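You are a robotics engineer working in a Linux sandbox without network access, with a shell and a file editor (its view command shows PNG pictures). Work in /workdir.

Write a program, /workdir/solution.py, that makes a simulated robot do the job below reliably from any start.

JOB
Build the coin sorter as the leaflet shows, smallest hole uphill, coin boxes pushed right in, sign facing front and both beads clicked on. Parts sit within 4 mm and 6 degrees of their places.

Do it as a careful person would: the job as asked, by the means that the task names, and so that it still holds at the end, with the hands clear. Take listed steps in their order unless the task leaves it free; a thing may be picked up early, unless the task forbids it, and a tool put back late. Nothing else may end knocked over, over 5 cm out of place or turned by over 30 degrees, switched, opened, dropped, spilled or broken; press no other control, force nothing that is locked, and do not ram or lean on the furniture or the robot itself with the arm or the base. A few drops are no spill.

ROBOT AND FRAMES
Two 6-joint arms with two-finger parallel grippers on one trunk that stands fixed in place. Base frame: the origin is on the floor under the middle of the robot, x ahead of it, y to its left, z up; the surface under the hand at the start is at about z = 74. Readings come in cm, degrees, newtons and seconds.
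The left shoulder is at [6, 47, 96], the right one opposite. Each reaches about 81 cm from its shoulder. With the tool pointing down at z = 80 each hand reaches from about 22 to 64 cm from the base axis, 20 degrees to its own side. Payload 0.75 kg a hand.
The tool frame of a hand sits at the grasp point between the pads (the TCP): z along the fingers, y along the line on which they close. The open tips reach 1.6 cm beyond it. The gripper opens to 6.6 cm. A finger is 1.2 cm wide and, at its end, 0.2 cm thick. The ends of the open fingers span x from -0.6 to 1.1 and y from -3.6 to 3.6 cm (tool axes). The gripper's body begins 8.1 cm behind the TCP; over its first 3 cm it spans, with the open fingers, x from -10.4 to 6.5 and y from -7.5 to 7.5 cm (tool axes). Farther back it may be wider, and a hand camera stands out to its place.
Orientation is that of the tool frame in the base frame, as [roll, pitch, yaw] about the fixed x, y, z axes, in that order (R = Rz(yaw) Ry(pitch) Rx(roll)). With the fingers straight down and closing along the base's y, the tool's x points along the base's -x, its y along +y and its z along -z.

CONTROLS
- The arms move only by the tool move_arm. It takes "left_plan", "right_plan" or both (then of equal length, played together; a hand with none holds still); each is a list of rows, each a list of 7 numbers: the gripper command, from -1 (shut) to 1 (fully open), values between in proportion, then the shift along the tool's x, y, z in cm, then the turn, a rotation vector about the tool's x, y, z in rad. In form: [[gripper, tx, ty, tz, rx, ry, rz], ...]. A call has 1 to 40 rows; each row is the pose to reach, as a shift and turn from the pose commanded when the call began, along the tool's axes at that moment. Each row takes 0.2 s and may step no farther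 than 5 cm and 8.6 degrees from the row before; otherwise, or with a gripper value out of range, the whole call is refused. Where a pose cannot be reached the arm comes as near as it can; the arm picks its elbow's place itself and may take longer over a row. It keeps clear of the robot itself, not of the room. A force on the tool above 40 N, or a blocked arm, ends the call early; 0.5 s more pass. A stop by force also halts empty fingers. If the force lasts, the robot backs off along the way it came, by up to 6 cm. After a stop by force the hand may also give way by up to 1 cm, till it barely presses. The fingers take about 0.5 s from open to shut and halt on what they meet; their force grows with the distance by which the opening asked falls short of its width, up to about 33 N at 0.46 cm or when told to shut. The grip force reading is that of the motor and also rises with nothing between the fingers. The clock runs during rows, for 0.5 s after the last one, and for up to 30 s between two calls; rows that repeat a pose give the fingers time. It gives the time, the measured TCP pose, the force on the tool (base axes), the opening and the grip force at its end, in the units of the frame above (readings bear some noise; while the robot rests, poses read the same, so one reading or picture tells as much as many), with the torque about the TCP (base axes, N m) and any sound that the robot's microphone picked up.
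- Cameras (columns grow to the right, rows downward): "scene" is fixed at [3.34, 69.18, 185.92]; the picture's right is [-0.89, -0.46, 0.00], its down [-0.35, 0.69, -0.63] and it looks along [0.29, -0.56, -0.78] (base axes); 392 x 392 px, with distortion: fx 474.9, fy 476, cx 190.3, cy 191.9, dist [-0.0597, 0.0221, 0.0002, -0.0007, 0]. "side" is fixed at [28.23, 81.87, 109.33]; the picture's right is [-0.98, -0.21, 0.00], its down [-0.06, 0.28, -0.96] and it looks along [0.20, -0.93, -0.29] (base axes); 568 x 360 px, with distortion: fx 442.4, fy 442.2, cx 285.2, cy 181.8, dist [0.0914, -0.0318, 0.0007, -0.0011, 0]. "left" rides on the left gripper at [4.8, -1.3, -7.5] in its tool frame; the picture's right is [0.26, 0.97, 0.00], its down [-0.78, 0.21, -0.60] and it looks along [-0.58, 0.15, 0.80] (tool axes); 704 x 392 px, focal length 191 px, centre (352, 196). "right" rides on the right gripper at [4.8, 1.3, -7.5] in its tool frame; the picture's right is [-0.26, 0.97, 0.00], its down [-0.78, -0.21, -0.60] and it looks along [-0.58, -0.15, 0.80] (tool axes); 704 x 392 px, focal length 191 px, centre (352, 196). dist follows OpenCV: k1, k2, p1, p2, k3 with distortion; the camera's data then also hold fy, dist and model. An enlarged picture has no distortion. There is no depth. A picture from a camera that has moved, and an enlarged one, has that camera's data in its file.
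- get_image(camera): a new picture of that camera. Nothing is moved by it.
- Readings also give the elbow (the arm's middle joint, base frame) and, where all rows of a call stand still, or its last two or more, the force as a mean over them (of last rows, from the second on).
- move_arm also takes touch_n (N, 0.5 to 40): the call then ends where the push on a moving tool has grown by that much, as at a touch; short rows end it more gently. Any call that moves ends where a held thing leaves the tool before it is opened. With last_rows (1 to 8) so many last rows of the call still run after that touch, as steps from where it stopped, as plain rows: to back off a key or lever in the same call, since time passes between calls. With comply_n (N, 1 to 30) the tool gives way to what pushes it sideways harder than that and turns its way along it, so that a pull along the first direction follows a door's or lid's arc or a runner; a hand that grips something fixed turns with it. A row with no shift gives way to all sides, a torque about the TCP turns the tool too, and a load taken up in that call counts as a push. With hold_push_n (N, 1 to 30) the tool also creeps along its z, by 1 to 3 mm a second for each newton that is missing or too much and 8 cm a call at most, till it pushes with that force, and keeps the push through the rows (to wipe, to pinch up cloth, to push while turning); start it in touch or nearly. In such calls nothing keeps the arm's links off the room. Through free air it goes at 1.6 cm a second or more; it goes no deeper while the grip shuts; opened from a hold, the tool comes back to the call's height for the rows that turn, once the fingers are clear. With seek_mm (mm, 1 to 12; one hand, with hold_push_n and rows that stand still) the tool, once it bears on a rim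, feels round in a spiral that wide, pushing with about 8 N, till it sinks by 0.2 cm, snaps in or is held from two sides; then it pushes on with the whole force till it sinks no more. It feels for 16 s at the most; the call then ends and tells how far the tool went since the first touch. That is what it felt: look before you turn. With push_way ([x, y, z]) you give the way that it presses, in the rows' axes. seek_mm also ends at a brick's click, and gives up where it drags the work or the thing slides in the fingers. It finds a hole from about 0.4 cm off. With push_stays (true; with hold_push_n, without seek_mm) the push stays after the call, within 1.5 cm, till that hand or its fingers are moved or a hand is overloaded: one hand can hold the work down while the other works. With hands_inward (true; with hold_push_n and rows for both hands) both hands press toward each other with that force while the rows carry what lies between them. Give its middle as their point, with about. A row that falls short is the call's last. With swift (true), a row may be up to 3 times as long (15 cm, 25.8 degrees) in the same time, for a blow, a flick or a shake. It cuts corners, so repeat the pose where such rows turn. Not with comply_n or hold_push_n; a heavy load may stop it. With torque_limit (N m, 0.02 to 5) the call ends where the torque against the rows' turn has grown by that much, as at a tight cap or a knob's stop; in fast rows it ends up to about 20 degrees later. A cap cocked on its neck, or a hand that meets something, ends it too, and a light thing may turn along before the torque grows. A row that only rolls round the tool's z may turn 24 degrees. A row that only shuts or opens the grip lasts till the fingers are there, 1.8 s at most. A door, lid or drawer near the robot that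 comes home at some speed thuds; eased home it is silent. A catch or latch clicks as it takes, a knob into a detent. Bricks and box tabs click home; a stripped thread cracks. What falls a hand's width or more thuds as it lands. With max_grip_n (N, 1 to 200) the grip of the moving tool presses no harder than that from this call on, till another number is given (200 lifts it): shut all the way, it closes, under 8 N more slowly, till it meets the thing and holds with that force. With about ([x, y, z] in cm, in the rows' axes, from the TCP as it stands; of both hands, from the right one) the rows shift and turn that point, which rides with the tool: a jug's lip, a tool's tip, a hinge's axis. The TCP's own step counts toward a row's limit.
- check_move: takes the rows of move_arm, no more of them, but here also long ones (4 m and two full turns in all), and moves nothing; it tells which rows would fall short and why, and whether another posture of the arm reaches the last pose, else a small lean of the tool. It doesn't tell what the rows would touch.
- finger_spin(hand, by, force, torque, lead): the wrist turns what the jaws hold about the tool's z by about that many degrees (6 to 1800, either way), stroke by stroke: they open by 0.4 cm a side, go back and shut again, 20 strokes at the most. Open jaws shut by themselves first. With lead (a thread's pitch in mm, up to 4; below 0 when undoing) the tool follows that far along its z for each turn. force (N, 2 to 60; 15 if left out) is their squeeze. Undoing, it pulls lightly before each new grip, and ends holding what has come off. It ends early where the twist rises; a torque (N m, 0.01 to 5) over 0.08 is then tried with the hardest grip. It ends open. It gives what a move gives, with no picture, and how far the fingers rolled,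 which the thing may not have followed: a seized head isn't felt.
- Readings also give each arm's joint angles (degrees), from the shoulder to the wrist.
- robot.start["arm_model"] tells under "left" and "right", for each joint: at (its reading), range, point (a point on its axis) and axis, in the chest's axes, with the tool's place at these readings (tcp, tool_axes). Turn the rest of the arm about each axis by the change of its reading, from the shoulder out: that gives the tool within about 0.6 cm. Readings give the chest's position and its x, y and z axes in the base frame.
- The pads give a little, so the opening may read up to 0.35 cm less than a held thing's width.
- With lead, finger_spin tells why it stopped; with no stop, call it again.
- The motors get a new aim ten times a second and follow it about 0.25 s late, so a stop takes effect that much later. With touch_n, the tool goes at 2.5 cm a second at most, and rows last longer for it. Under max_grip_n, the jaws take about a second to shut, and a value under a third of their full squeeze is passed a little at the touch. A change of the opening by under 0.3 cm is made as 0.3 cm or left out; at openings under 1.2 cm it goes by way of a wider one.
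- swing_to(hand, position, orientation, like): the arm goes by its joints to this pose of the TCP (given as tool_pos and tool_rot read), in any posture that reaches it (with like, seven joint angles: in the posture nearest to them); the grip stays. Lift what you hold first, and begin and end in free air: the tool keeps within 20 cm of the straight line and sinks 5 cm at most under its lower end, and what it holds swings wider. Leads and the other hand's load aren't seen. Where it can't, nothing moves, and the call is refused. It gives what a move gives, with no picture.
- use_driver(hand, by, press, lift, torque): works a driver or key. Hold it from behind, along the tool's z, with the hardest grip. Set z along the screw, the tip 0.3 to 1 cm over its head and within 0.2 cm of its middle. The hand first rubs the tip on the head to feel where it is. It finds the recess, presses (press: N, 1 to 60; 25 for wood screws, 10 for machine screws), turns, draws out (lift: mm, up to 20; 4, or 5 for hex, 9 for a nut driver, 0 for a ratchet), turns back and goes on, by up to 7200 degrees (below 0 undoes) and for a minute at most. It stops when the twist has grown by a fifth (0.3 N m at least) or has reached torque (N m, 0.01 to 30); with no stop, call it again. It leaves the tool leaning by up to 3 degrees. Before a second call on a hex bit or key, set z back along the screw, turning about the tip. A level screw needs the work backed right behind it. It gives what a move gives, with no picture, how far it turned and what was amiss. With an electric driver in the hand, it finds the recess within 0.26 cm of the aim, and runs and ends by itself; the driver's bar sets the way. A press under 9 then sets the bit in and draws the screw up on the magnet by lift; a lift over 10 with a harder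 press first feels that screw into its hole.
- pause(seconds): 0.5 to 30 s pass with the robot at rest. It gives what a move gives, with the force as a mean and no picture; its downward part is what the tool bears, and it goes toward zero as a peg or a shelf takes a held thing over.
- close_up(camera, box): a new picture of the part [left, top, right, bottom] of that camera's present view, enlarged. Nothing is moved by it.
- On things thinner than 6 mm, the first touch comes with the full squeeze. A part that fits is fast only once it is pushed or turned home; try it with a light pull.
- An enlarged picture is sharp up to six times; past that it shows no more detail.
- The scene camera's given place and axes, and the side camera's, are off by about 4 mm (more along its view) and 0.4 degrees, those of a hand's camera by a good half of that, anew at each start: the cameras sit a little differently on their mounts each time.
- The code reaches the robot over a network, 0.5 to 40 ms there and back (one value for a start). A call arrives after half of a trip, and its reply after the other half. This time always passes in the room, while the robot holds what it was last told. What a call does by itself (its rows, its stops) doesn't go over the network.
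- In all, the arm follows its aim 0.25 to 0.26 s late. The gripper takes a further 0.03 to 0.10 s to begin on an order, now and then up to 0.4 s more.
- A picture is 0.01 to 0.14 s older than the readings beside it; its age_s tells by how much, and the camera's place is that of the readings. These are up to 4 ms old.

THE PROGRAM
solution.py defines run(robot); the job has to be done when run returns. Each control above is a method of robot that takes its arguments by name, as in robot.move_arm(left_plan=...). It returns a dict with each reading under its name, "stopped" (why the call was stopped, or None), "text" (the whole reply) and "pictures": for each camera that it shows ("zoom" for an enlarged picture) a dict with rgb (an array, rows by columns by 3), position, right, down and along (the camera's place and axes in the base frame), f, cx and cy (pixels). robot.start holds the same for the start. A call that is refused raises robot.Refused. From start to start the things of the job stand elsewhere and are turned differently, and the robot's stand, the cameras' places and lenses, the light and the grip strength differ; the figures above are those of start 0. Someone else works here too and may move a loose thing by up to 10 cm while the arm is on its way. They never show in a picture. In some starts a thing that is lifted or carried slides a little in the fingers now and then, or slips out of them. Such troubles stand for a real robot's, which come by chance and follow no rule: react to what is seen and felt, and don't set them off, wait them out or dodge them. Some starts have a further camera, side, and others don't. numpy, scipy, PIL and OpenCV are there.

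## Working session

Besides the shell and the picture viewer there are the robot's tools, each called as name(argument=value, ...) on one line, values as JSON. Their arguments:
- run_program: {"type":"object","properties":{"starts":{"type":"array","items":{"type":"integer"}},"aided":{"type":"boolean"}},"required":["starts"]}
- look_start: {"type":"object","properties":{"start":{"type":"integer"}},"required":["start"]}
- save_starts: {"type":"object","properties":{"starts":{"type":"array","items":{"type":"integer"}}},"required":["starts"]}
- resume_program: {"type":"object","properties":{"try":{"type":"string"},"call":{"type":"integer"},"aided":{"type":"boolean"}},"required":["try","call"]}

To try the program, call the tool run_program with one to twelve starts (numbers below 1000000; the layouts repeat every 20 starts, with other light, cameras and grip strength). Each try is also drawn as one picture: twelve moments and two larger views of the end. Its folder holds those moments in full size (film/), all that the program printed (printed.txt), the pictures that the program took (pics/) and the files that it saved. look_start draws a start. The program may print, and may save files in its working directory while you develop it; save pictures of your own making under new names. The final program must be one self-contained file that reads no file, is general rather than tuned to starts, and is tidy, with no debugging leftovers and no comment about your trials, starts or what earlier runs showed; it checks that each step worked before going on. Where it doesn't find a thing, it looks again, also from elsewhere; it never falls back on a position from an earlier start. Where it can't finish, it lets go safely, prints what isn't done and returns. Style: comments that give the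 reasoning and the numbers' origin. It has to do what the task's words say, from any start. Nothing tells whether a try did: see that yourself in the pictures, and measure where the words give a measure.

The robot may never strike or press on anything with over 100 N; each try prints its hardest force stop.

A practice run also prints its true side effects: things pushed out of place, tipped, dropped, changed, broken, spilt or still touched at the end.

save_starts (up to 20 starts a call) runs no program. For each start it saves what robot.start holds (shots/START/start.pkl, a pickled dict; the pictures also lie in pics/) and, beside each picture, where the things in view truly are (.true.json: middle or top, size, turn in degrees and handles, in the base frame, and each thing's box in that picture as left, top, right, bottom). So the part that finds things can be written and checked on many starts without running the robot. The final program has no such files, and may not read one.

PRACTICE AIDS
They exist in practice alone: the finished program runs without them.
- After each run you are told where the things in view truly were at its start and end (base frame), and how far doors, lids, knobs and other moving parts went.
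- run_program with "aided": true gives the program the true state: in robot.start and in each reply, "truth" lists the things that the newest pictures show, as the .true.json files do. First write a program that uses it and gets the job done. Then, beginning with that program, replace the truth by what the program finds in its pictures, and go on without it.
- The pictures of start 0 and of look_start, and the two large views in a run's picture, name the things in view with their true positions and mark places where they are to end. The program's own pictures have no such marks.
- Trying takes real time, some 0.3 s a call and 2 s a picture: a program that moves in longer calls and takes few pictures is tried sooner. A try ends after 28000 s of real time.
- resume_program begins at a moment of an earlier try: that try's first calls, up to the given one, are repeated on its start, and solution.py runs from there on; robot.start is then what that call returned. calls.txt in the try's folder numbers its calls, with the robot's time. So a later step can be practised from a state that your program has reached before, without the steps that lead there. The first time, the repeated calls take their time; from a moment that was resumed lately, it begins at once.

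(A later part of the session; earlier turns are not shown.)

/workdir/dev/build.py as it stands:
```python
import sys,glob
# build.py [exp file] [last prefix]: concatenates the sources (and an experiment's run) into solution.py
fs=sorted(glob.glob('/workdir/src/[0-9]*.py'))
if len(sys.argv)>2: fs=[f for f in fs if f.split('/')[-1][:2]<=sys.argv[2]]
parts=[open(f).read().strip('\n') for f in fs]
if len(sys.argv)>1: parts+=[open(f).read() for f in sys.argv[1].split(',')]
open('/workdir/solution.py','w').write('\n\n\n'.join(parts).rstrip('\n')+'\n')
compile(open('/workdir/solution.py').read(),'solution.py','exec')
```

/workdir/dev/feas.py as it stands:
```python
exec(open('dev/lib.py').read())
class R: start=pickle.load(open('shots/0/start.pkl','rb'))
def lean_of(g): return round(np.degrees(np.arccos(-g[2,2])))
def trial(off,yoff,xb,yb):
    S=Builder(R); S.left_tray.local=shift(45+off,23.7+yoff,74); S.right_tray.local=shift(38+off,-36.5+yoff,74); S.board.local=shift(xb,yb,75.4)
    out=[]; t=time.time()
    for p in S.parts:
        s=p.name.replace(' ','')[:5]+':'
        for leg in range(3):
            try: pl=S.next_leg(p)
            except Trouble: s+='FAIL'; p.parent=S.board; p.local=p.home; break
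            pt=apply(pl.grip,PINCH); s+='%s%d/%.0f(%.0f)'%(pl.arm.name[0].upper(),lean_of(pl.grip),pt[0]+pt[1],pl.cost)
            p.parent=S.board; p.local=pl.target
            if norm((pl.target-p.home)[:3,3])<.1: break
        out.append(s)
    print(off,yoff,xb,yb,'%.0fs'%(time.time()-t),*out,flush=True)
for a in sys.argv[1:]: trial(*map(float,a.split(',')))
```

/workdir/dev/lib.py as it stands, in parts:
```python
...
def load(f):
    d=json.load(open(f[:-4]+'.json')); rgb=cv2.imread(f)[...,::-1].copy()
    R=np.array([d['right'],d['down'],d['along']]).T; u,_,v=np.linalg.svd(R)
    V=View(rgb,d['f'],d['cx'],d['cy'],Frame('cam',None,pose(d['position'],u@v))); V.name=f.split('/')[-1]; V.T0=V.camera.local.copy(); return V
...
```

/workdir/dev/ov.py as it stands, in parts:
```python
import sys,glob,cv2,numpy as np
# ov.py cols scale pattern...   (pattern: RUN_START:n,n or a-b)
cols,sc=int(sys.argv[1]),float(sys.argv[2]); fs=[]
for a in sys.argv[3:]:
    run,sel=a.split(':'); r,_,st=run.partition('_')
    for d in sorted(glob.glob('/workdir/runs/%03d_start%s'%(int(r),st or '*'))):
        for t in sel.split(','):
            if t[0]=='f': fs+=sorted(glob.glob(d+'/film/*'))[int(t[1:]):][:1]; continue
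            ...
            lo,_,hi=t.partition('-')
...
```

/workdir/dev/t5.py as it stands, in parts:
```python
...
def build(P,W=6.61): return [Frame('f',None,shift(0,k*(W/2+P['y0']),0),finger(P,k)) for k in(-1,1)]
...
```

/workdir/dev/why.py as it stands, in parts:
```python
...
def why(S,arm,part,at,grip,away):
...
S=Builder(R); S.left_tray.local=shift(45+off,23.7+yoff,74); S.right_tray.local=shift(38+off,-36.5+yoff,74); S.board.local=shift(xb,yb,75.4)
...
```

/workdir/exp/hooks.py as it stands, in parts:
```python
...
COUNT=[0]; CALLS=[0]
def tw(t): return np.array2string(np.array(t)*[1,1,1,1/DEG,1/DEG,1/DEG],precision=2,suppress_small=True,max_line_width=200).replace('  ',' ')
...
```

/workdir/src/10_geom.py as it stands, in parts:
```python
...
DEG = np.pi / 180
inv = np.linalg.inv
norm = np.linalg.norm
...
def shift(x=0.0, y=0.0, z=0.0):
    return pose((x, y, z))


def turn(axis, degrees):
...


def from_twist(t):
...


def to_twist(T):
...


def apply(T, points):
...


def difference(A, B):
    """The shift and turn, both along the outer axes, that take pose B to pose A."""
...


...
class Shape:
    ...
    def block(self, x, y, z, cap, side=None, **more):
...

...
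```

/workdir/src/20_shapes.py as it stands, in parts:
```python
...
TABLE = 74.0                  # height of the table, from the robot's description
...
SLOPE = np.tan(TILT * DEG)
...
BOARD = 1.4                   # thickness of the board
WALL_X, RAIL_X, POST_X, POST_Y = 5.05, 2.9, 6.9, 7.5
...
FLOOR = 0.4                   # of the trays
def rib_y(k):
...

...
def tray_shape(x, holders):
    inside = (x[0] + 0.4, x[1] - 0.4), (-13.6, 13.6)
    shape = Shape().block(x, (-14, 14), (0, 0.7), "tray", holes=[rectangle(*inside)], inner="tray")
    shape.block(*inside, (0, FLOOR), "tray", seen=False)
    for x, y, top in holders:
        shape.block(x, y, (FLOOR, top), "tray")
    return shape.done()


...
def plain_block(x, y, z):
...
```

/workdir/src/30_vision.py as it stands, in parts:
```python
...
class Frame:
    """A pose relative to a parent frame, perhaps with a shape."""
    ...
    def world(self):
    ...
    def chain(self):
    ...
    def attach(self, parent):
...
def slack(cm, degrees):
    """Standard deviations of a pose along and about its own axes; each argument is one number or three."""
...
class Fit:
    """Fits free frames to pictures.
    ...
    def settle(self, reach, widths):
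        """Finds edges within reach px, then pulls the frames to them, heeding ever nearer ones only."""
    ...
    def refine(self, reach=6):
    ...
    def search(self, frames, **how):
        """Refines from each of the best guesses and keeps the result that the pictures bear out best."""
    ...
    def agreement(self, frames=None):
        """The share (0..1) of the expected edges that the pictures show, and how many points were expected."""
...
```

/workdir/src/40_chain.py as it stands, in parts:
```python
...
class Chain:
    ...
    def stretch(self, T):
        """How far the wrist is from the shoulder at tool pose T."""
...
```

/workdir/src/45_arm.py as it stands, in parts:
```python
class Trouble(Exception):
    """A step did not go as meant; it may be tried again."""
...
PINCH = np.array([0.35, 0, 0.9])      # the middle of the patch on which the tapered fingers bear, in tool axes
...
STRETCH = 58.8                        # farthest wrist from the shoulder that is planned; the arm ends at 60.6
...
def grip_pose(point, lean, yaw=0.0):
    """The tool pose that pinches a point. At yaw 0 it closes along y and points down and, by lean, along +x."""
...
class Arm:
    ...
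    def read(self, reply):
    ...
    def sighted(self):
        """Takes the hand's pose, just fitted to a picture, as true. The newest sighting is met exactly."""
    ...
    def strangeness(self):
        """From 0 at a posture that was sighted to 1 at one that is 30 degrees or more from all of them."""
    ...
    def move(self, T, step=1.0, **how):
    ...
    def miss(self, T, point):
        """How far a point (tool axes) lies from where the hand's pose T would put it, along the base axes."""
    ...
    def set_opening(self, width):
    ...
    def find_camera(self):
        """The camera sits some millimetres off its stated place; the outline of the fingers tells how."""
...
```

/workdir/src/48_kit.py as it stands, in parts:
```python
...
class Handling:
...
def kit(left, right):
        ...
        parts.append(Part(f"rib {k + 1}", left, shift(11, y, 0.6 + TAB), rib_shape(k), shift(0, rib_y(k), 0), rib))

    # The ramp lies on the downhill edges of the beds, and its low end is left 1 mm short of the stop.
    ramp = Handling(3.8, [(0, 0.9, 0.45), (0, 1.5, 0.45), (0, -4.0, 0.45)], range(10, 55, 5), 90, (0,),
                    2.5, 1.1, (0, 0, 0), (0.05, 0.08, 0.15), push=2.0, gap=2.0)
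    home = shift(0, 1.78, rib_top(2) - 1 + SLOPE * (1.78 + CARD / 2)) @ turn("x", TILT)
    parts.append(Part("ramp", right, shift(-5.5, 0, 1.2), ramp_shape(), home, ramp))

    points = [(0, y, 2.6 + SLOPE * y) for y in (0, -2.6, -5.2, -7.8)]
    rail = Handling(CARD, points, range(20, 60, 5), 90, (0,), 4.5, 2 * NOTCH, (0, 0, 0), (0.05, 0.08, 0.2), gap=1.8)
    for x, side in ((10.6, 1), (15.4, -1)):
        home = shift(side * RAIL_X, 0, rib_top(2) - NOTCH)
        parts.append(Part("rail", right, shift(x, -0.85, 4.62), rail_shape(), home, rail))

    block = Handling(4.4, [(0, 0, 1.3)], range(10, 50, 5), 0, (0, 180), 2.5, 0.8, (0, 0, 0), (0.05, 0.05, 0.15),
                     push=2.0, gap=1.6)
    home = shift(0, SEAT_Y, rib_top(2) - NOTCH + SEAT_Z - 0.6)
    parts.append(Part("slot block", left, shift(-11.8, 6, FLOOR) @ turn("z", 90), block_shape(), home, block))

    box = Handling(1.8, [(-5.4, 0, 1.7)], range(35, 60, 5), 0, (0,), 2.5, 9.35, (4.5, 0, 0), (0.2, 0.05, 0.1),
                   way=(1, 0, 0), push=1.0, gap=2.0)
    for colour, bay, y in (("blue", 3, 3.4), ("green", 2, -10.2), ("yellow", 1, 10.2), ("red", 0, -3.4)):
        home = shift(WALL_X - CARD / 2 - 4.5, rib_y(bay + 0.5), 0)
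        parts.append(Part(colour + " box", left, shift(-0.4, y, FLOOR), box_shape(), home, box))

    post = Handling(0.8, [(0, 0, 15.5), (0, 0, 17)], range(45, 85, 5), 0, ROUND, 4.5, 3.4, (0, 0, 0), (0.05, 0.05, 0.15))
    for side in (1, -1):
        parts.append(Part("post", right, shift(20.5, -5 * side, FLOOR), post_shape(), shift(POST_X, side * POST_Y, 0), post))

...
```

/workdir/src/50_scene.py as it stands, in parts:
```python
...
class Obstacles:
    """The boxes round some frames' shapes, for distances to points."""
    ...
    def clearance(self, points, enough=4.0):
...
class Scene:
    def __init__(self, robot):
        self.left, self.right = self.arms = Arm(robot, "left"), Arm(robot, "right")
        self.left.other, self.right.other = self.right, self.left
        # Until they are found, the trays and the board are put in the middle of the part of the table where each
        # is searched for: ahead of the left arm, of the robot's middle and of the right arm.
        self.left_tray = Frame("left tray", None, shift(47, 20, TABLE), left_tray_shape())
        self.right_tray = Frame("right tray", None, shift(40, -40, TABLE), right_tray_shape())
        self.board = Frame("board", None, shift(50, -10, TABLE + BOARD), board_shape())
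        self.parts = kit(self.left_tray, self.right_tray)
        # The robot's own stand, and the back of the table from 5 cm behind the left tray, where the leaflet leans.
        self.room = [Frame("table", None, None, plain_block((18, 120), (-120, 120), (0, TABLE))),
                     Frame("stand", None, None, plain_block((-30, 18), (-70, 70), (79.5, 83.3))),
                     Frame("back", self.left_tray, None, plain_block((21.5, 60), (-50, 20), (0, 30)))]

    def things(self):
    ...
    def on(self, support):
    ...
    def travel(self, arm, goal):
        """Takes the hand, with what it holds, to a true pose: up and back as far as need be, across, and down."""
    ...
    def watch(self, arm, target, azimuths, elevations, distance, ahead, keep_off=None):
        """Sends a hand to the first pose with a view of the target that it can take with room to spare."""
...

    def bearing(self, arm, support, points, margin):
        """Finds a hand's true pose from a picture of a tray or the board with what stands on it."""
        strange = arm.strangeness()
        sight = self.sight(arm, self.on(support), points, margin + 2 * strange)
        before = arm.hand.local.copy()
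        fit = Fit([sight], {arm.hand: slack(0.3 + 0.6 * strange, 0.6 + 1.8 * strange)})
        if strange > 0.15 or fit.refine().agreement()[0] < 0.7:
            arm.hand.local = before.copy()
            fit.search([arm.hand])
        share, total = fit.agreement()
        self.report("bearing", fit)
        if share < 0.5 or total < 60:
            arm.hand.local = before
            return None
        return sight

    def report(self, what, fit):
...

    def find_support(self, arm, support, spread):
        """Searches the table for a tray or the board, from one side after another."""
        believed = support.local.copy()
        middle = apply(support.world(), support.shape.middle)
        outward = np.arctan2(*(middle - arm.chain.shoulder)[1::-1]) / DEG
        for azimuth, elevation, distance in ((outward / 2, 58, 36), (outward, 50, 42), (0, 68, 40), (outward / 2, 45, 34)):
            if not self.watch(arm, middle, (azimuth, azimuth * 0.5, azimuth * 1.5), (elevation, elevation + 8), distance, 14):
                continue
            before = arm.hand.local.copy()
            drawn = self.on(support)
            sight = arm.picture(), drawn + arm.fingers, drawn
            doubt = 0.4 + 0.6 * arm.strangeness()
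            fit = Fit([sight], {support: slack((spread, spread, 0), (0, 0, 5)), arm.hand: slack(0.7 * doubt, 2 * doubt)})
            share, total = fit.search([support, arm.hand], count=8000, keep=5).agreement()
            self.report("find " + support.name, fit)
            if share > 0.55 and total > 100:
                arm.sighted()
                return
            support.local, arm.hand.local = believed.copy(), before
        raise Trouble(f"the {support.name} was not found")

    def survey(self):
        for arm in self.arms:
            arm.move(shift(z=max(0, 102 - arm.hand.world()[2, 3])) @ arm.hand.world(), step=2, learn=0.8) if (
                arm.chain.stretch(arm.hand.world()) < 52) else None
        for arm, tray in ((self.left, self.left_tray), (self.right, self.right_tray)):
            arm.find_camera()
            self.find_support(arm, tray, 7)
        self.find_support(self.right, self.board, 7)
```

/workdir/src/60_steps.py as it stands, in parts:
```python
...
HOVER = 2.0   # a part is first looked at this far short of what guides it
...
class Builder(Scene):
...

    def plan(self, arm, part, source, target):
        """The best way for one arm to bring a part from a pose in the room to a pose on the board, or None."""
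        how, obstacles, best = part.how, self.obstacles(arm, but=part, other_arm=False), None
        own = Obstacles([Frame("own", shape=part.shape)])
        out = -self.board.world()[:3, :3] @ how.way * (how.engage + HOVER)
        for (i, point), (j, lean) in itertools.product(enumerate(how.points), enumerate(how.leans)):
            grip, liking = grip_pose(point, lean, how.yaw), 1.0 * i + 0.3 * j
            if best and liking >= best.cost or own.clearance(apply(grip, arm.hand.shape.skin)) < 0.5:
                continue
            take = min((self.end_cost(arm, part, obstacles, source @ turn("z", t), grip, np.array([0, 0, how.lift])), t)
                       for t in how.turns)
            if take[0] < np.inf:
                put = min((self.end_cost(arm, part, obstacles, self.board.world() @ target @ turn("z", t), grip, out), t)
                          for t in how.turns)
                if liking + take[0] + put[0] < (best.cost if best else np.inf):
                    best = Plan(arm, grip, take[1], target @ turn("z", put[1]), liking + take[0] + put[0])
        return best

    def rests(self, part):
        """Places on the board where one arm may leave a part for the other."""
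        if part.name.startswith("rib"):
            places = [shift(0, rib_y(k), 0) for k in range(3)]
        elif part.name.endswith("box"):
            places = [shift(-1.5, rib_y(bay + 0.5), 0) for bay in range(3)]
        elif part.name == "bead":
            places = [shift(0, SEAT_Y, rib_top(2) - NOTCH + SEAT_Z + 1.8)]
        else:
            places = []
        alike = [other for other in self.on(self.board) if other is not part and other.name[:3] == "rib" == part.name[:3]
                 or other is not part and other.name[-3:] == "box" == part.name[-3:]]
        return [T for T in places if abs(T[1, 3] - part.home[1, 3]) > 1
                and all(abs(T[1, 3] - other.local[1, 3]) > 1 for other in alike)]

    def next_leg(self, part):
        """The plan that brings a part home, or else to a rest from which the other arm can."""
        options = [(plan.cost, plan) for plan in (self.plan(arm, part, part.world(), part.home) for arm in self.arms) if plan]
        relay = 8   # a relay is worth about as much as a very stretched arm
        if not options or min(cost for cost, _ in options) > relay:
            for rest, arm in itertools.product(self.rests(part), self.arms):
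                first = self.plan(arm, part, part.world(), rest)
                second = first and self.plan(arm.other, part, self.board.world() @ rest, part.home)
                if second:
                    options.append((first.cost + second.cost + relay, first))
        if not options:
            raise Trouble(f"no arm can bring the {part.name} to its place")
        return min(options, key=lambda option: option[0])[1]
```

```bash
cd /workdir && python3 - <<'EOF'
import re
def sub(f,a,b):
    s=open(f).read(); assert s.count(a)==1,(f,a,s.count(a)); open(f,'w').write(s.replace(a,b))
sub('src/20_shapes.py','''    shape.block(*inside, (0, FLOOR), "tray", seen=False)
''','''    shape.bounds.clear()   # the rim's box would fill the tray, and the rim is too low to be in the way
    shape.block(*inside, (0, FLOOR), "tray", seen=False)
''')
sub('src/48_kit.py','(0, y, 2.6 + SLOPE * y)','(0, y, 3.05 + SLOPE * y)')
sub('src/48_kit.py','''Handling(1.8, [(-5.4, 0, 1.7)], range(35, 60, 5), 0, (0,), 2.5, 9.35, (4.5, 0, 0), (0.2, 0.05, 0.1),
                   way=(1, 0, 0), push=1.0, gap=2.0)''','''Handling(1.8, [(-5.6, 0, 1.7)], range(35, 60, 5), 0, (0,), 2.5, 9.35, (4.5, 0, 0), (0.2, 0.05, 0.1),
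                   way=(1, 0, 0), push=1.0, gap=1.4)''')
sub('src/60_steps.py','''        own = Obstacles([Frame("own", shape=part.shape)])
''','''        body = Obstacles([Frame("body", shape=arm.hand.shape)])
''')
sub('src/60_steps.py','own.clearance(apply(grip, arm.hand.shape.skin)) < 0.5','body.clearance(apply(inv(grip), part.shape.skin)) < 0.5')
sub('src/50_scene.py','''        for arm in self.arms:
            arm.move(shift(z=max(0, 102 - arm.hand.world()[2, 3])) @ arm.hand.world(), step=2, learn=0.8) if (
                arm.chain.stretch(arm.hand.world()) < 52) else None
''','''        for arm in self.arms:
            raised = shift(z=max(0, TABLE + 28 - arm.hand.world()[2, 3])) @ arm.hand.world()   # well above the posts
            if arm.chain.stretch(raised) < STRETCH:
                arm.move(raised, step=2, learn=0.8)
''')
EOF
python3 dev/feas.py 0,0,48.5,-6 -5,-10,43.5,-16 -5,-10,48,-16 10,0,48.5,-6 10,0,54,-6 -5,0,48,-6
```

```text
0.0 0.0 48.5 -6.0 13s stopw:R35/0(2) rib5:L55/0(3)R45/0(1) rib4:L55/0(3)R45/0(1) rib3:L55/-1(8) rib2:L55/0(3) rib1:L30/0(1) ramp:R25/1(3) rail:R30/-3(4) rail:R20/-8(4) slotb:L35/0(3) blueb:FAIL green:FAIL yello:L40/-6(4) redbo:L40/-6(2) post:R45/0(2) post:R45/0(0) sign:R50/-4(6) bead:R50/0(4) bead:L45/0(4)
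-5.0 -10.0 43.5 -16.0 11s stopw:R20/0(0) rib5:L55/0(4)R25/0(0) rib4:L55/0(4)R25/0(0) rib3:R55/0(6) rib2:L55/0(4)R25/0(0) rib1:L55/0(4) ramp:R10/1(2) rail:R20/0(2) rail:R20/-8(4) slotb:L45/0(10) blueb:FAIL green:FAIL yello:FAIL redbo:FAIL post:R45/0(0) post:R45/0(0) sign:R25/0(1) bead:R50/0(4) bead:R40/0(4)
-5.0 -10.0 48.0 -16.0 11s stopw:R20/0(3) rib5:L55/-1(7)R25/0(0) rib4:L55/-1(7)R25/0(0) rib3:R55/0(6) rib2:L55/0(6)R25/0(0) rib1:L55/0(6) ramp:R10/1(2) rail:R20/0(2) rail:R20/-8(4) slotb:R45/0(13) blueb:FAIL green:R35/-6(3) yello:FAIL redbo:FAIL post:R45/0(0) post:R45/0(0) sign:FAIL bead:R50/0(3) bead:R45/0(4)
10.0 0.0 48.5 -6.0 15s stopw:R35/0(2) rib5:L40/0(4)R45/0(1) rib4:L40/0(3)R45/0(1) rib3:L55/-1(8) rib2:L40/0(4) rib1:L45/0(1) ramp:R25/1(3) rail:R30/-3(4) rail:R20/-8(9) slotb:L35/0(3) blueb:FAIL green:FAIL yello:L45/-6(5) redbo:L40/-6(3) post:R45/0(2) post:R45/0(0) sign:R50/-4(6) bead:L50/0(6)R50/0(3) bead:L50/0(3)
10.0 0.0 54.0 -6.0 16s stopw:R35/-5(13) rib5:L55/0(6)R55/0(3) rib4:L55/0(6)R55/0(3) rib3:L55/-1(5)R55/0(3) rib2:L45/0(7) rib1:L50/0(2) ramp:R35/1(5) rail:R50/-5(7) rail:R20/-8(9) slotb:L40/0(5) blueb:L50/-6(1)R55/-6(3) green:L35/-6(0)R55/-6(3) yello:L50/-6(1)R55/-6(3) redbo:L45/-6(2) post:R55/0(7) post:R45/0(0) sign:FAIL bead:L50/0(6)R50/0(5) bead:L50/0(7)
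-5.0 0.0 48.0 -6.0 12s stopw:R35/0(5) rib5:L55/0(3)R40/0(1) rib4:L55/0(3)R45/0(1) rib3:L55/-1(8) rib2:L55/0(2) rib1:L30/0(0) ramp:R25/1(3) rail:R30/-3(4) rail:R20/-8(4) slotb:L35/0(3) blueb:FAIL green:FAIL yello:L35/-6(5) redbo:L35/-6(3) post:R45/0(2) post:R45/0(0) sign:FAIL bead:R50/0(3) bead:L45/0(4)
```

```bash
cd /workdir && python3 dev/why.py -5,0,48,-6 sign 2>&1 | head -20; python3 - <<'EOF'
import sys
sys.argv=['x','0,0,48.5,-6']
exec(open('/workdir/dev/why.py').read().split('for p in S.parts:')[0])
for p in S.parts:
    if p.name=='blue box':
        out=-S.board.world()[:3,:3]@p.how.way*(p.how.engage+HOVER)
        for lean in (30,35,45,55):
            g=grip_pose(p.how.points[0],lean,0)
            print(lean,'take R',why(S,S.right,p,S.board.world()@shift(-1.5,rib_y(1.5),0),g,np.array([0,0,2.5])),'\n put R',why(S,S.right,p,S.board.world()@p.home,g,out),'\n put L',why(S,S.left,p,S.board.world()@p.home,g,out))
        break
    p.parent=S.board; p.local=p.home
EOF
```

```text
sign (0, 0, 2.8) 10 own 4.0 
   take st 33 fr [2.  4.  3.7 4.  2.7] br [4. 4. 4. 4. 4.] bend [34, 45, 39] 
   put  st 66 fr [1.9 1.9 1.9 1.9 1.9] br [-0.9  2.2  4.  -0.7  0.2] bend [None, None, None]
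sign (0, 0, 2.8) 25 own 3.0 
   take st 33 fr [1.9 4.  3.6 3.8 2.7] br [4. 4. 4. 4. 4.] bend [38, 48, 42] 
   put  st 63 fr [1.9 1.9 1.9 1.9 1.9] br [-0.9  0.2  2.5 -0.9 -0.9] bend [None, None, None]
sign (0, 0, 2.8) 40 own 0.6 
   take st 33 fr [1.8 4.  3.6 3.4 2.7] br [3.8 4.  4.  4.  4. ] bend [49, 57, 51] 
   put  st 60 fr [1.9 1.9 1.9 1.9 1.9] br [-0.9 -0.9  0.6 -0.9 -0.9] bend [67, 71, 79]
sign (0, 0, 2.8) 55 own -0.5 
   take st 34 fr [1.6 3.1 3.6 2.8 2.6] br [2.  4.  3.7 2.9 3. ] bend [61, 68, 63] 
   put  st 57 fr [1.9 1.9 1.9 1.9 1.9] br [-0.9 -0.9 -0.9 -0.9 -0.9] bend [60, 64, 66]
sign (0, -4.5, 2.8) 10 own 4.0 
   take st 33 fr [2.  4.  3.7 4.  2.7] br [4. 4. 4. 4. 4.] bend [35, 46, 39] 
   put  st 64 fr [1.9 1.9 1.9 1.9 1.9] br [-0.9  2.2  4.  -0.7  0.2] bend [None, None, None]
sign (0, -4.5, 2.8) 25 own 4.0 
   take st 33 fr [1.9 4.  3.6 3.8 2.7] br [4. 4. 4. 4. 4.] bend [41, 51, 45] 
   put  st 61 fr [1.9 1.9 1.9 1.8 1.9] br [-0.9  0.2  2.5 -0.9 -0.9] bend [77, 85, None]
sign (0, -4.5, 2.8) 40 own 3.5 
   take st 34 fr [1.6 3.6 3.6 2.9 2.7] br [3.7 4.  4.  4.  4. ] bend [52, 61, 55] 
30 take R st 50 fr [1.3 4.  1.8 3.3 1.8] br [2.8 4.  4.  4.  3.5] bend [46, 50, 48] 
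 put R st 43 fr [0.2 3.1 2.2 1.6 2.2] br [2.3 4.  2.9 4.  4. ] bend [32, 38, 34] 
 put L st 67 fr [0.2 3.1 2.2 1.6 2.2] br [2.3 4.  2.9 4.  4. ] bend [None, None, None]
35 take R st 50 fr [1.3 4.  1.8 3.5 1.8] br [3.5 4.  4.  4.  4. ] bend [45, 49, 47] 
 put R st 42 fr [0.3 3.5 2.2 1.8 2.2] br [2.8 4.  2.3 4.  4. ] bend [32, 37, 36] 
 put L st 66 fr [0.3 3.5 2.2 1.8 2.2] br [2.8 4.  2.3 4.  4. ] bend [None, None, None]
45 take R st 48 fr [1.3 4.  1.8 3.8 1.8] br [4. 4. 4. 4. 4.] bend [46, 50, 47] 
 put R st 40 fr [0.4 4.  2.2 2.1 2.2] br [4.  4.  1.5 4.  4. ] bend [36, 40, 43] 
 put L st 65 fr [0.4 4.  2.2 2.1 2.2] br [4.  4.  1.5 4.  4. ] bend [None, None, None]
55 take R st 48 fr [1.2 4.  1.8 4.  1.8] br [2.6 4.  4.  4.  3.8] bend [51, 55, 51] 
 put R st 39 fr [0.4 4.  2.3 2.4 2.3] br [2.6 4.  0.  4.  2.6] bend [45, 48, 52] 
 put L st 64 fr [0.4 4.  2.3 2.4 2.3] br [2.6 4.  0.  4.  2.6] bend [None, None, None]
```

```bash
cd /workdir && python3 - <<'EOF'
def sub(f,a,b):
    s=open(f).read(); assert s.count(a)==1,(f,a,s.count(a)); open(f,'w').write(s.replace(a,b))
sub('src/48_kit.py','''    box = Handling(1.8, [(-5.6, 0, 1.7)], range(35, 60, 5), 0, (0,), 2.5, 9.35, (4.5, 0, 0), (0.2, 0.05, 0.1),
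                   way=(1, 0, 0), push=1.0, gap=1.4)''','''    # A box goes in sloping down by 12 degrees: it does not scrape, and the camera stays above the robot's stand.
    box = Handling(1.8, [(-5.6, 0, 1.7)], range(35, 60, 5), 0, (0,), 2.5, 9.55, (4.5, 0, 0), (0.2, 0.05, 0.2),
                   way=(0.978, 0, -0.208), push=1.0, gap=1.4)''')
sub('src/50_scene.py','''                     Frame("back", self.left_tray, None, plain_block((21.5, 60), (-50, 20), (0, 30)))]''',
'''                     Frame("back", self.left_tray, None, plain_block((21.5, 60), (-50, 20), (0, 12))),
                     Frame("back", self.left_tray, None, plain_block((26, 60), (-50, 20), (12, 30)))]''')
sub('src/60_steps.py','''        out = -self.board.world()[:3, :3] @ how.way * (how.engage + HOVER)
''','''        out = -self.board.world()[:3, :3] @ how.way * (how.engage + HOVER)
        off = out if from_board else np.array([0, 0, how.lift])
''')
sub('src/60_steps.py','grip, np.array([0, 0, how.lift])), t)','grip, off), t)')
sub('src/60_steps.py','def plan(self, arm, part, source, target):','def plan(self, arm, part, source, target, from_board):')
sub('src/60_steps.py','places = [shift(-1.5, rib_y(bay + 0.5), 0) for bay in range(3)]','places = [shift(part.home[0, 3], rib_y(bay + 0.5), 0) for bay in range(3)]')
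sub('src/60_steps.py','''        options = [(plan.cost, plan) for plan in (self.plan(arm, part, part.world(), part.home) for arm in self.arms) if plan]
''','''        on_board = part.parent is self.board
        direct = (self.plan(arm, part, part.world(), part.home, on_board) for arm in self.arms)
        options = [(plan.cost, plan) for plan in direct if plan]
''')
sub('src/60_steps.py','self.plan(arm, part, part.world(), rest)','self.plan(arm, part, part.world(), rest, on_board)')
sub('src/60_steps.py','self.board.world() @ rest, part.home)','self.board.world() @ rest, part.home, True)')
EOF
python3 dev/feas.py 0,0,48.5,-6 -5,-10,43.5,-16 -5,0,43.5,-6 10,0,48.5,-6 &
python3 dev/feas.py 5,-5,48.5,-11 0,-5,48.5,-11 -5,-5,43.5,-11 10,0,46,-6; wait
```

```text
5.0 -5.0 48.5 -11.0 11s stopw:R30/0(1) rib5:L55/0(3)R50/0(2) rib4:L55/0(3)R45/0(1) rib3:L55/0(3)R45/0(1) rib2:L55/0(8) rib1:L55/0(2) ramp:R10/1(1) rail:R20/-3(2) rail:R20/-8(4) slotb:L40/0(6) blueb:L40/-6(4)R40/-6(4) green:L40/-6(3)R40/-6(4) yello:L45/-6(4)R40/-6(4) redbo:L40/-6(3) post:R45/0(0) post:R45/0(0) sign:R50/-2(4) bead:R50/0(3) bead:R50/0(6)
0.0 0.0 48.5 -6.0 12s stopw:R35/0(2) rib5:L55/0(3)R45/0(1) rib4:L55/0(3)R45/0(1) rib3:L55/-1(8) rib2:L55/0(3) rib1:L30/0(1) ramp:R25/1(3) rail:R30/-3(4) rail:R20/-8(4) slotb:L35/0(3) blueb:L40/-6(2)R40/-6(4) green:L40/-6(2)R40/-6(4) yello:L40/-6(4) redbo:L40/-6(2) post:R45/0(2) post:R45/0(0) sign:R50/-4(6) bead:R50/0(4) bead:L45/0(4)
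-5.0 -10.0 43.5 -16.0 9s stopw:R20/0(0) rib5:L55/0(4)R25/0(0) rib4:L55/0(4)R25/0(0) rib3:R55/0(6) rib2:L55/0(4)R25/0(0) rib1:L55/0(4) ramp:R10/1(2) rail:R20/0(2) rail:R20/-8(4) slotb:L45/0(10) blueb:FAIL green:FAIL yello:FAIL redbo:FAIL post:R45/0(0) post:R45/0(0) sign:R25/0(1) bead:R50/0(4) bead:R40/0(4)
0.0 -5.0 48.5 -11.0 11s stopw:R30/0(1) rib5:L55/0(3)R50/0(2) rib4:L50/0(3)R45/0(1) rib3:L50/0(3)R45/0(1) rib2:L55/0(7) rib1:L55/0(2) ramp:R10/1(2) rail:R20/-3(2) rail:R20/-8(4) slotb:L40/0(6) blueb:L40/-6(3)R40/-6(4) green:L40/-6(3)R40/-6(4) yello:L40/-6(4)R40/-6(4) redbo:L40/-6(3) post:R45/0(0) post:R45/0(0) sign:R50/-2(4) bead:R50/0(4) bead:R45/0(5)
-5.0 0.0 43.5 -6.0 8s stopw:R25/0(0) rib5:L55/0(3)R30/0(0) rib4:L30/0(2)R30/0(1) rib3:L55/0(5) rib2:L55/0(2) rib1:L25/0(0) ramp:R10/1(2) rail:R20/-3(2) rail:R20/-8(4) slotb:L20/0(2) blueb:FAIL green:FAIL yello:FAIL redbo:FAIL post:R45/0(0) post:R45/0(0) sign:R45/-2(3) bead:R50/0(4) bead:L45/0(3)
-5.0 -5.0 43.5 -11.0 9s stopw:R20/0(0) rib5:L30/0(2)R25/0(1) rib4:L35/0(2)R30/0(1) rib3:L35/0(2)R30/0(1) rib2:L55/0(4) rib1:L40/0(1) ramp:R10/1(2) rail:R20/0(2) rail:R20/-8(4) slotb:L40/0(4) blueb:FAIL green:FAIL yello:FAIL redbo:FAIL post:R45/0(0) post:R45/0(0) sign:R35/-2(3) bead:R50/0(4) bead:R45/0(4)
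10.0 0.0 48.5 -6.0 13s stopw:R35/0(2) rib5:L40/0(4)R45/0(1) rib4:L40/0(3)R45/0(1) rib3:L55/-1(8) rib2:L40/0(4) rib1:L45/0(1) ramp:R25/1(3) rail:R30/-3(4) rail:R20/-8(9) slotb:L35/0(3) blueb:L40/-6(3)R40/-6(4) green:L55/-6(7)R40/-6(4) yello:L45/-6(5) redbo:L40/-6(3) post:R45/0(2) post:R45/0(0) sign:R50/-4(6) bead:L50/0(6)R50/0(3) bead:L50/0(3)
10.0 0.0 46.0 -6.0 12s stopw:R35/0(1) rib5:L35/0(3)R35/0(1) rib4:L40/0(2)R35/0(1) rib3:L55/0(6) rib2:L35/0(2) rib1:L45/0(1) ramp:R15/1(2) rail:R25/-3(3) rail:R20/-8(9) slotb:L30/0(3) blueb:L35/-6(6)R35/-6(10) green:FAIL yello:FAIL redbo:L35/-6(6) post:R45/0(1) post:R45/0(0) sign:R50/-2(4) bead:L50/0(6)R50/0(3) bead:L50/0(3)
```

```bash
cd /workdir && python3 dev/ov.py 2 1.0 13_1:0-2,f11 && cat runs/013_start1/calls.txt | head -30 && cat runs/013_start1/printed.txt
```

```text
4
1 1.4 s move_arm
2 2.7 s move_arm
3 2.7 s get_image
4 7.4 s move_arm
5 11.2 s move_arm
6 11.2 s get_image
7 12.2 s get_image
8 16.9 s move_arm
9 16.9 s get_image
10 22.3 s move_arm
11 24.0 s move_arm
12 24.0 s get_image
  #0 find left tray 0.83/557 left tr[ 7.81 3.17 -0.  0.  -0.  -2.37] left ha[-0.12 -0.06 -0.61 1.54 0.49 -0.8 ]
  #1 find right tray 0.82/601 right t[ 7.32 3.86 -0.  -0.  -0.  -1.24] right h[ 0.04 -0.03 -0.13 -0.82 0.44 0.08]
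  #2 find board 0.96/166 board[ 7.79 4.41 0.  -0.  0.  1.7 ] right h[ 0.12 -0.02 0.08 0.22 0.05 0.25]
left tray [54.81 23.17 74.  0.  -0.  -2.37]
right tray [ 47.32 -36.14 74.  -0.  -0.  -1.24]
board [57.79 -5.59 75.4 -0.  0.  1.7 ]
rib3 [65.38 12.72 75.87] cpu 3.0022676969999997
```

View /workdir/pics/a.png

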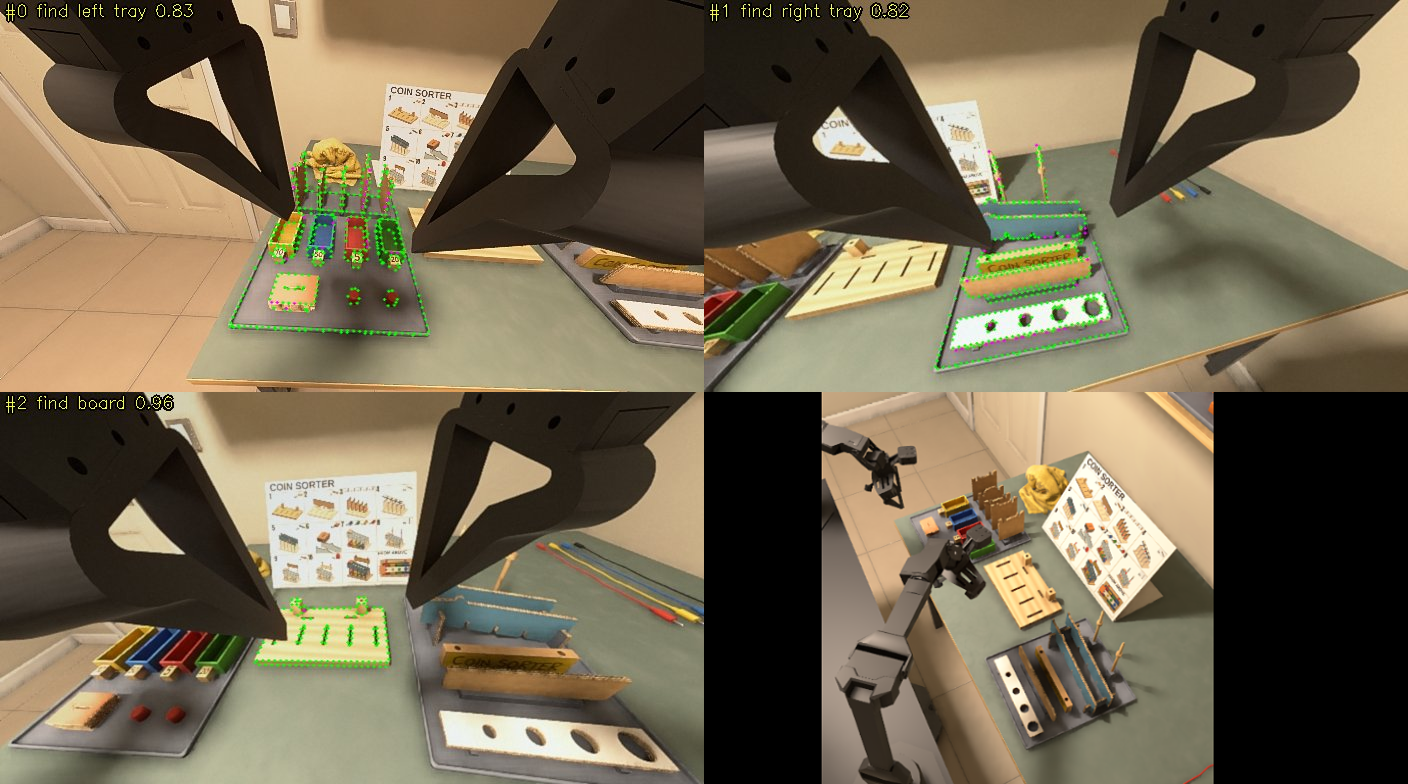

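```bash
cd /workdir && cat > src/70_work.py <<'EOF'
class Worker(Builder):
    # ---- taking hold

    def locate(self, arm, thing, points):
        """Finds, from one picture, where a hand truly is and how a thing stands on its tray or on the board."""
        support = thing.chain()[-1]
        sight = self.bearing(arm, support, points, 4)
        if sight is None:
            raise Trouble(f"the {support.name} is not where it was")
        before = thing.local.copy()
        fit = Fit([sight], {arm.hand: slack(0.2, 0.4), thing: slack((0.15, 0.15, 0.03), (0.7, 0.7, 1.5))}).refine(8)
        self.report("locate " + thing.name, fit)
        if fit.agreement([thing])[0] < 0.45:
            thing.local = before
            raise Trouble(f"the {thing.name} is not where it was")
        arm.sighted()

    def pinch(self, arm, thing, grip, width, gap, points):
        """Shuts the fingers on a thing, with the tool at a pose given in the thing's frame."""
        arm.set_opening(width + gap)
        self.travel(arm, thing.world() @ grip @ shift(z=-BACK))
        for back in (2.5, 0):
            self.locate(arm, thing, apply(thing.world(), points))
            arm.move(thing.world() @ grip @ shift(z=-back), step=0.8, learn=0.5)
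        hold = thing.world() @ grip
        arm.settle(hold, PINCH, (0.2, 0.08, 0.2), hold[:3, :3], tries=4)
        dbg("pinch miss", arm.miss(hold, PINCH) @ hold[:3, :3])
        before = arm.hand.world()
        arm.set_opening(0)
        dbg("opening", arm.opening, "moved", tw(to_twist(inv(before) @ arm.hand.world())))
        if not width - 0.45 < arm.opening < width + 0.2:
            arm.set_opening(width + gap)
            arm.move(arm.hand.world() @ shift(z=-BACK))
            raise Trouble(f"the fingers did not shut on the {thing.name}")

    def shift_board(self, goal):
        arm, board = self.right, self.board
        socket = np.array([POST_X, -POST_Y, 2.2])
        grip = grip_pose(socket, 50)
        self.pinch(arm, board, grip, 2.2, 3, board.shape.points)
        board.attach(arm.hand)
        arm.move(goal @ grip, step=0.6)
        board.attach(None)
        arm.set_opening(5.2)
        arm.move(arm.hand.world() @ shift(z=-BACK))
        fit = Fit([self.sight(arm, [board, self.right_tray, self.left_tray])], {board: slack((1, 1, 0), (0, 0, 8)), arm.hand: slack(.3, .6)})
        self.report("board moved", fit.search([board]))
        arm.sighted()
        dbg("board", tw(to_twist(board.local)))

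    def take(self, plan, part):
        arm, how = plan.arm, part.how
        off = -self.board.world()[:3, :3] @ how.way * (how.engage + 0.5) if part.parent is self.board else (0, 0, how.lift)
        part.local = part.local @ turn("z", plan.take_turn)
        self.pinch(arm, part, plan.grip, how.width, how.gap, part.shape.points)
        # The fingers centre the part between them and turn it flat against their faces.
        arm.pads.local, arm.held = shift(*PINCH), part
        slip = to_twist(inv(arm.pads.world()) @ part.world() @ plan.grip @ shift(*PINCH))
        part.parent, part.local = arm.pads, from_twist(slip * [1, 0, 1, 0, 1, 0]) @ inv(plan.grip @ shift(*PINCH))
        arm.move(shift(*off) @ arm.hand.world(), step=0.6)
        dbg("lifted, opening", arm.opening)

    # ---- setting in

    def observe(self, plan, part):
        """Sends the idle hand to where it sees the part's place from its own side."""
        arm, how = plan.arm, part.how
        at = self.board.world() @ plan.target
        out = shift(*(-self.board.world()[:3, :3] @ how.way * (how.engage + HOVER)))
        poses = at @ plan.grip, out @ at @ plan.grip, at @ plan.grip @ shift(z=-BACK)
        keep_off = Obstacles([Frame("", None, T @ f.local if f is not arm.hand else T, f.shape) for T in poses
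                              for f in (arm.hand, *arm.fingers)])
        target = apply(at, how.tip) - self.board.world()[:3, :3] @ how.way * how.engage
        for distance in (30, 36, 44):
            if self.watch(arm.other, target, arm.side * np.array([50, 65, 35, 80]), (40, 30, 50), distance, 20, keep_off):
                return True
        return False

    def look_at_work(self, arm, part, target, doubt):
        """Fits both hands, the board and the part in the fingers to a picture from each hand."""
        region = np.vstack([apply(T, part.shape.points) for T in (part.world(), self.board.world() @ target)])
        counted = self.on(self.board) + [part]
        sights, free = [], {}
        for eye in self.arms:
            strange = eye.strangeness()
            sight = self.bearing(eye, self.board, region, 3, also=[part]) if strange > 0.1 else self.sight(eye, counted, region, 3)
            if sight:
                sights.append((sight[0], sight[1], counted + arm.fingers))
                free[eye.hand] = slack(0.15, 0.3)
        if arm.hand not in free:
            raise Trouble("the board is not where it was")
        free[arm.pads] = doubt * slack((0.15, 0.02, 0.15), (0.7, 1.5, 0.7))
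        fit = Fit(sights, free).refine(8)
        self.report("work " + part.name, fit)
        for eye in self.arms:
            if eye.hand in free:
                eye.sighted()
        return fit

    def seat(self, plan, part):
        arm, how = plan.arm, part.how
        axes = self.board.world()[:3, :3]
        way = axes @ how.way

        def hand_at(short):
            return shift(*(-short * way)) @ self.board.world() @ plan.target @ inv(part.world()) @ arm.hand.world()

        def short_of_home():
            return (apply(self.board.world() @ plan.target, how.tip) - apply(part.world(), how.tip)) @ way

        def tip():
            return apply(inv(arm.hand.world()) @ part.world(), how.tip)

        self.travel(arm, hand_at(how.engage + HOVER))
        self.look_at_work(arm, part, plan.target, 1)
        arm.move(hand_at(how.engage + 0.5), step=0.5, learn=0.5)
        self.look_at_work(arm, part, plan.target, 0.5)
        for attempt in range(8):
            arm.settle(hand_at(how.engage + 0.25), tip(), how.within, axes)
            dbg("settled", arm.miss(hand_at(how.engage + 0.25), tip()) @ axes)
            for short in np.linspace(how.engage, 0, int(how.engage / 1.5) + 2)[1:]:
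                arm.move(hand_at(short), step=0.35)
                dbg(" in", round(short, 2), arm.miss(hand_at(short), tip()) @ axes, tw(difference(arm.hand.world(), hand_at(short)))[-18:])
                if short_of_home() > short + 0.45:
                    break
            else:
                break
            arm.move(hand_at(how.engage + 0.5), step=0.5)
            self.look_at_work(arm, part, plan.target, 0.5)
        else:
            raise Trouble(f"the {part.name} does not go in")
        arm.move(hand_at(0), push=way * how.push)
        dbg("pushed", arm.miss(hand_at(0), tip()) @ axes)
        self.look_at_work(arm, part, plan.target, 1)
        dbg("seen", tw(difference(inv(self.board.world()) @ part.world(), plan.target)))
        arm.move(arm.hand.world())
        part.attach(self.board)
        arm.held = None
        arm.set_opening(how.width + how.gap)
        arm.move(arm.hand.world() @ shift(z=-BACK), step=0.8)
        part.local = plan.target.copy()
        self.locate(arm, part, apply(part.world(), part.shape.points))
        dbg("left at", tw(difference(part.local, plan.target)))

    def bring(self, part):
        for leg in range(3):
            plan = self.next_leg(part)
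            dbg("==", part.name, plan.arm.name, "lean", round(np.arccos(-plan.grip[2, 2]) / DEG), apply(plan.grip, PINCH), "to", plan.target[:3, 3])
            if not self.observe(plan, part):
                dbg("no observer")
            self.take(plan, part)
            self.seat(plan, part)
            checkpoint(self)
            if norm((plan.target - part.home)[:3, 3]) < 0.1:
                return
EOF
python3 - <<'EOF'
def sub(f,a,b):
    s=open(f).read(); assert s.count(a)==1,(f,a,s.count(a)); open(f,'w').write(s.replace(a,b))
sub('/workdir/src/50_scene.py','def bearing(self, arm, support, points, margin):','def bearing(self, arm, support, points, margin, also=()):')
EOF
cat >> exp/hooks.py <<'EOF'
def dbg(*a): print(*a)
class Counting:
    def __init__(s,robot,n=0): s.__dict__.update(r=robot,n=n,start=robot.start,Refused=robot.Refused,last=None)
    def __getattr__(s,name):
        f=getattr(s.r,name)
        def call(**k):
            s.__dict__['n']+=1; rep=f(**k); s.__dict__['last']=rep
            if 'heard' in rep['text'] or 'sound' in rep['text'] or 'click' in rep['text'] or rep['stopped']: print('   TEXT',s.n,[l for l in rep['text'].split('\n') if not l.startswith(('left_','right_','chest','clock'))])
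            return rep
        return call
def state_of(S):
    fr=S.things()+[f for a in S.arms for f in (a.hand,a.pads,a.camera)]
    return dict(frames=[(fr.index(f.parent) if f.parent else None,f.local.tolist()) for f in fr],
      arms=[dict(sightings=[[x.tolist() for x in s] for s in a.sightings],weights=a.weights.tolist(),aim=a.aim.tolist(),aim_q=a.aim_q.tolist(),trail=a.trail.tolist(),heading=a.heading.tolist(),grip=a.grip,held=S.parts.index(a.held) if a.held else None) for a in S.arms],n=S.left.robot.n,count=COUNT[0],extra=getattr(S,'extra',{}))
def checkpoint(S):
    import json; n=S.left.robot.n; json.dump(state_of(S),open('state%04d.json'%n,'w')); print('-- checkpoint',n,'clock %.0f cpu %.0f'%(S.left.robot.last['clock'],time.process_time()))
def restore(cls,robot):
    st=STATE; R=Counting(robot,st['n']); now=robot.start
    first=dict(START0); first['pictures']={k:dict(v,rgb=np.zeros((392,704,3),'u1')) for k,v in first['pictures'].items()}; R.__dict__['start']=first
    S=cls(R); fr=S.things()+[f for a in S.arms for f in (a.hand,a.pads,a.camera)]
    for f,(p,l) in zip(fr,st['frames']): f.parent=None if p is None else fr[p]; f.local=np.array(l)
    for a,d in zip(S.arms,st['arms']):
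        a.sightings=[tuple(np.array(x) for x in s) for s in d['sightings']]; a.grip=d['grip']; a.held=None if d['held'] is None else S.parts[d['held']]
        for k in ('weights','aim','aim_q','trail','heading'): setattr(a,k,np.array(d[k]))
        a.read(now)
    COUNT[0]=st['count']; R.__dict__['last']=now; return S
def begin(cls,robot):
    if 'STATE' in globals(): return restore(cls,robot),True
    import json
    keep={k:v for k,v in robot.start.items() if k not in('pictures','text','truth')}
    keep['pictures']={k:{a:b for a,b in v.items() if a!='rgb'} for k,v in robot.start['pictures'].items() if k in('left','right')}
    json.dump(keep,open('start.json','w'),default=lambda x:np.asarray(x).tolist())
    return cls(Counting(robot)),False
EOF
cat > exp/e5.py <<'EOF'
def run(robot):
    S,resumed=begin(Worker,robot)
    try:
        if not resumed:
            S.survey(); checkpoint(S)
            if abs(S.board.local[0,3]-48.5)>1.5: S.shift_board(shift(48.5,S.board.local[1,3],TABLE+BOARD)); checkpoint(S)
        for p in S.parts[:UPTO]:
            if not (p.parent is S.board and norm((p.local-p.home)[:3,3])<1): S.bring(p)
    except Trouble as e: print('TROUBLE',e)
EOF
cat > dev/b.sh <<'EOF'
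#!/bin/bash
# b.sh EXP UPTO [RUNDIR CALL]
cd /workdir; echo "UPTO=$2" > exp/_st.py
if [ -n "$3" ]; then d=$(ls -d runs/$3*); python3 - $d $4 >> exp/_st.py <<'PY'
import sys,json,glob
d,n=sys.argv[1],int(sys.argv[2]); st=d.split('_')[1]
print('STATE=',repr(json.load(open(d+'/state%04d.json'%n)))); print('START0=',repr(json.load(open(sorted(glob.glob('runs/*_%s/start.json'%st))[-1]))))
PY
fi
python3 dev/build.py exp/hooks.py,exp/_st.py,exp/$1.py 85
EOF
chmod +x dev/b.sh; dev/b.sh e5 2
```

```text
(no output)
```

run_program(starts=[1])

```text
start 1: the program crashed; ended at 24 s after 12 calls; force stops 0; side effects: none; picture: runs/014_start1/film.png
truly, at the start (base frame, cm): stop wall middle [47.6, -36.7, 77.7], turned -93.0 degrees; upright rib middle [66.0, 18.7, 81.0], turned -90.0 degrees; upright rib middle [66.0, 33.7, 80.5], turned -90.0 degrees; upright rib middle [66.0, 13.7, 80.1], turned -90.0 degrees; upright rib middle [66.0, 23.7, 79.6], turned -90.0 degrees; upright rib middle [66.0, 28.7, 79.6], turned -90.0 degrees; holed ramp middle [42.1, -36.4, 75.6], turned -93.0 degrees; side rail middle [63.0, -37.5, 80.0], turned -93.0 degrees; side rail middle [58.2, -37.3, 80.0], turned -93.0 degrees; coin slot block middle [43.2, 29.7, 75.6], turned 0.0 degrees; coin box middle [53.7, 20.3, 76.1], turned -90.0 degrees; coin box middle [53.7, 33.9, 76.1], turned -90.0 degrees; coin box middle [53.7, 13.5, 76.1], turned -90.0 degrees; coin box middle [53.7, 27.1, 76.1], turned -90.0 degrees; sign post middle [68.4, -32.8, 84.1], turned -93.0 degrees; sign post middle [67.8, -42.8, 84.1], turned -93.0 degrees
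truly, at the end (base frame, cm): stop wall middle [47.6, -36.7, 77.7], turned -93.0 degrees; upright rib middle [66.0, 18.7, 81.0], turned -90.0 degrees; upright rib middle [66.0, 33.7, 80.5], turned -90.0 degrees; upright rib middle [66.0, 13.7, 80.1], turned -90.0 degrees; upright rib middle [66.0, 23.7, 79.6], turned -90.0 degrees; upright rib middle [66.0, 28.7, 79.6], turned -90.0 degrees; holed ramp middle [42.1, -36.4, 75.6], turned -93.0 degrees; side rail middle [63.0, -37.5, 80.0], turned -93.0 degrees; side rail middle [58.2, -37.3, 80.0], turned -93.0 degrees; coin slot block middle [43.2, 29.7, 75.6], turned 0.0 degrees; coin box middle [53.7, 20.3, 76.1], turned -90.0 degrees; coin box middle [53.7, 33.9, 76.1], turned -90.0 degrees; coin box middle [53.7, 13.5, 76.1], turned -90.0 degrees; coin box middle [53.7, 27.1, 76.1], turned -90.0 degrees; sign post middle [68.4, -32.8, 84.1], turned -93.0 degrees; sign post middle [67.8, -42.8, 84.1], turned -93.0 degrees
  #0 find left tray 0.84/551 left tr[ 7.81 3.22 -0.  0.  -0.  -2.4 ] left ha[-0.13 -0.06 -0.63 1.42 0.57 -0.77]
  #1 find right tray 0.82/589 right t[ 7.33 3.76 -0.  -0.  -0.  -1.05] right h[ 0.01 -0.03 -0.21 -0.52 0.46 0.01]
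  #2 find board 0.97/164 board[ 7.83 4.36 0.  -0.  0.  1.71] right h[ 0.14 -0.02 0.16 0.1  0.11 0.28]
Traceback (most recent call last):
  File "solution.py", line 1578, in run
    S.survey(); checkpoint(S)
                ~~~~~~~~~~^^^
  File "solution.py", line 1549, in checkpoint
    import json; n=S.left.robot.n; json.dump(state_of(S),open('state%04d.json'%n,'w')); print('-- checkpoint',n,'clock %.0f cpu %.0f'%(S.left.robot.last['clock'],time.process_time()))
                                                                                                                                       ~~~~~~~~~~~~~~~~~^^^^^^^^^
KeyError: 'clock'
```

```bash
cd /workdir && python3 - <<'EOF'
def sub(f,a,b):
    s=open(f).read(); assert s.count(a)==1,(f,a,s.count(a)); open(f,'w').write(s.replace(a,b))
sub('exp/hooks.py',"s.__dict__['last']=rep\n","s.__dict__['last']=rep if 'clock' in rep else s.last\n")
sub('exp/hooks.py',"or rep['stopped']:","or rep.get('stopped'):")
sub('src/50_scene.py','''        for arm, tray in ((self.left, self.left_tray), (self.right, self.right_tray)):
            arm.find_camera()
            self.find_support(arm, tray, 7)
        self.find_support(self.right, self.board, 7)
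''','''            arm.find_camera()
        # Both arms see the board, which ties together what each finds on its own side.
        self.find_support(self.right, self.right_tray, 7)
        self.find_support(self.right, self.board, 7)
        self.find_support(self.left, self.board, 0.3, 0.7)
        self.find_support(self.left, self.left_tray, 7)
''')
sub('src/50_scene.py','def find_support(self, arm, support, spread):','def find_support(self, arm, support, spread, turned=5):')
sub('src/50_scene.py','''slack((spread, spread, 0), (0, 0, 5)), arm.hand: slack(0.7 * doubt, 2 * doubt)})''','''slack((spread, spread, 0), (0, 0, turned)), arm.hand: slack(doubt, 2.4 * doubt)})''')
sub('src/50_scene.py','''                arm.sighted()
                return
''','''                arm.sighted()
                return
''')
EOF
dev/b.sh e5 2
```

```text
(no output)
```

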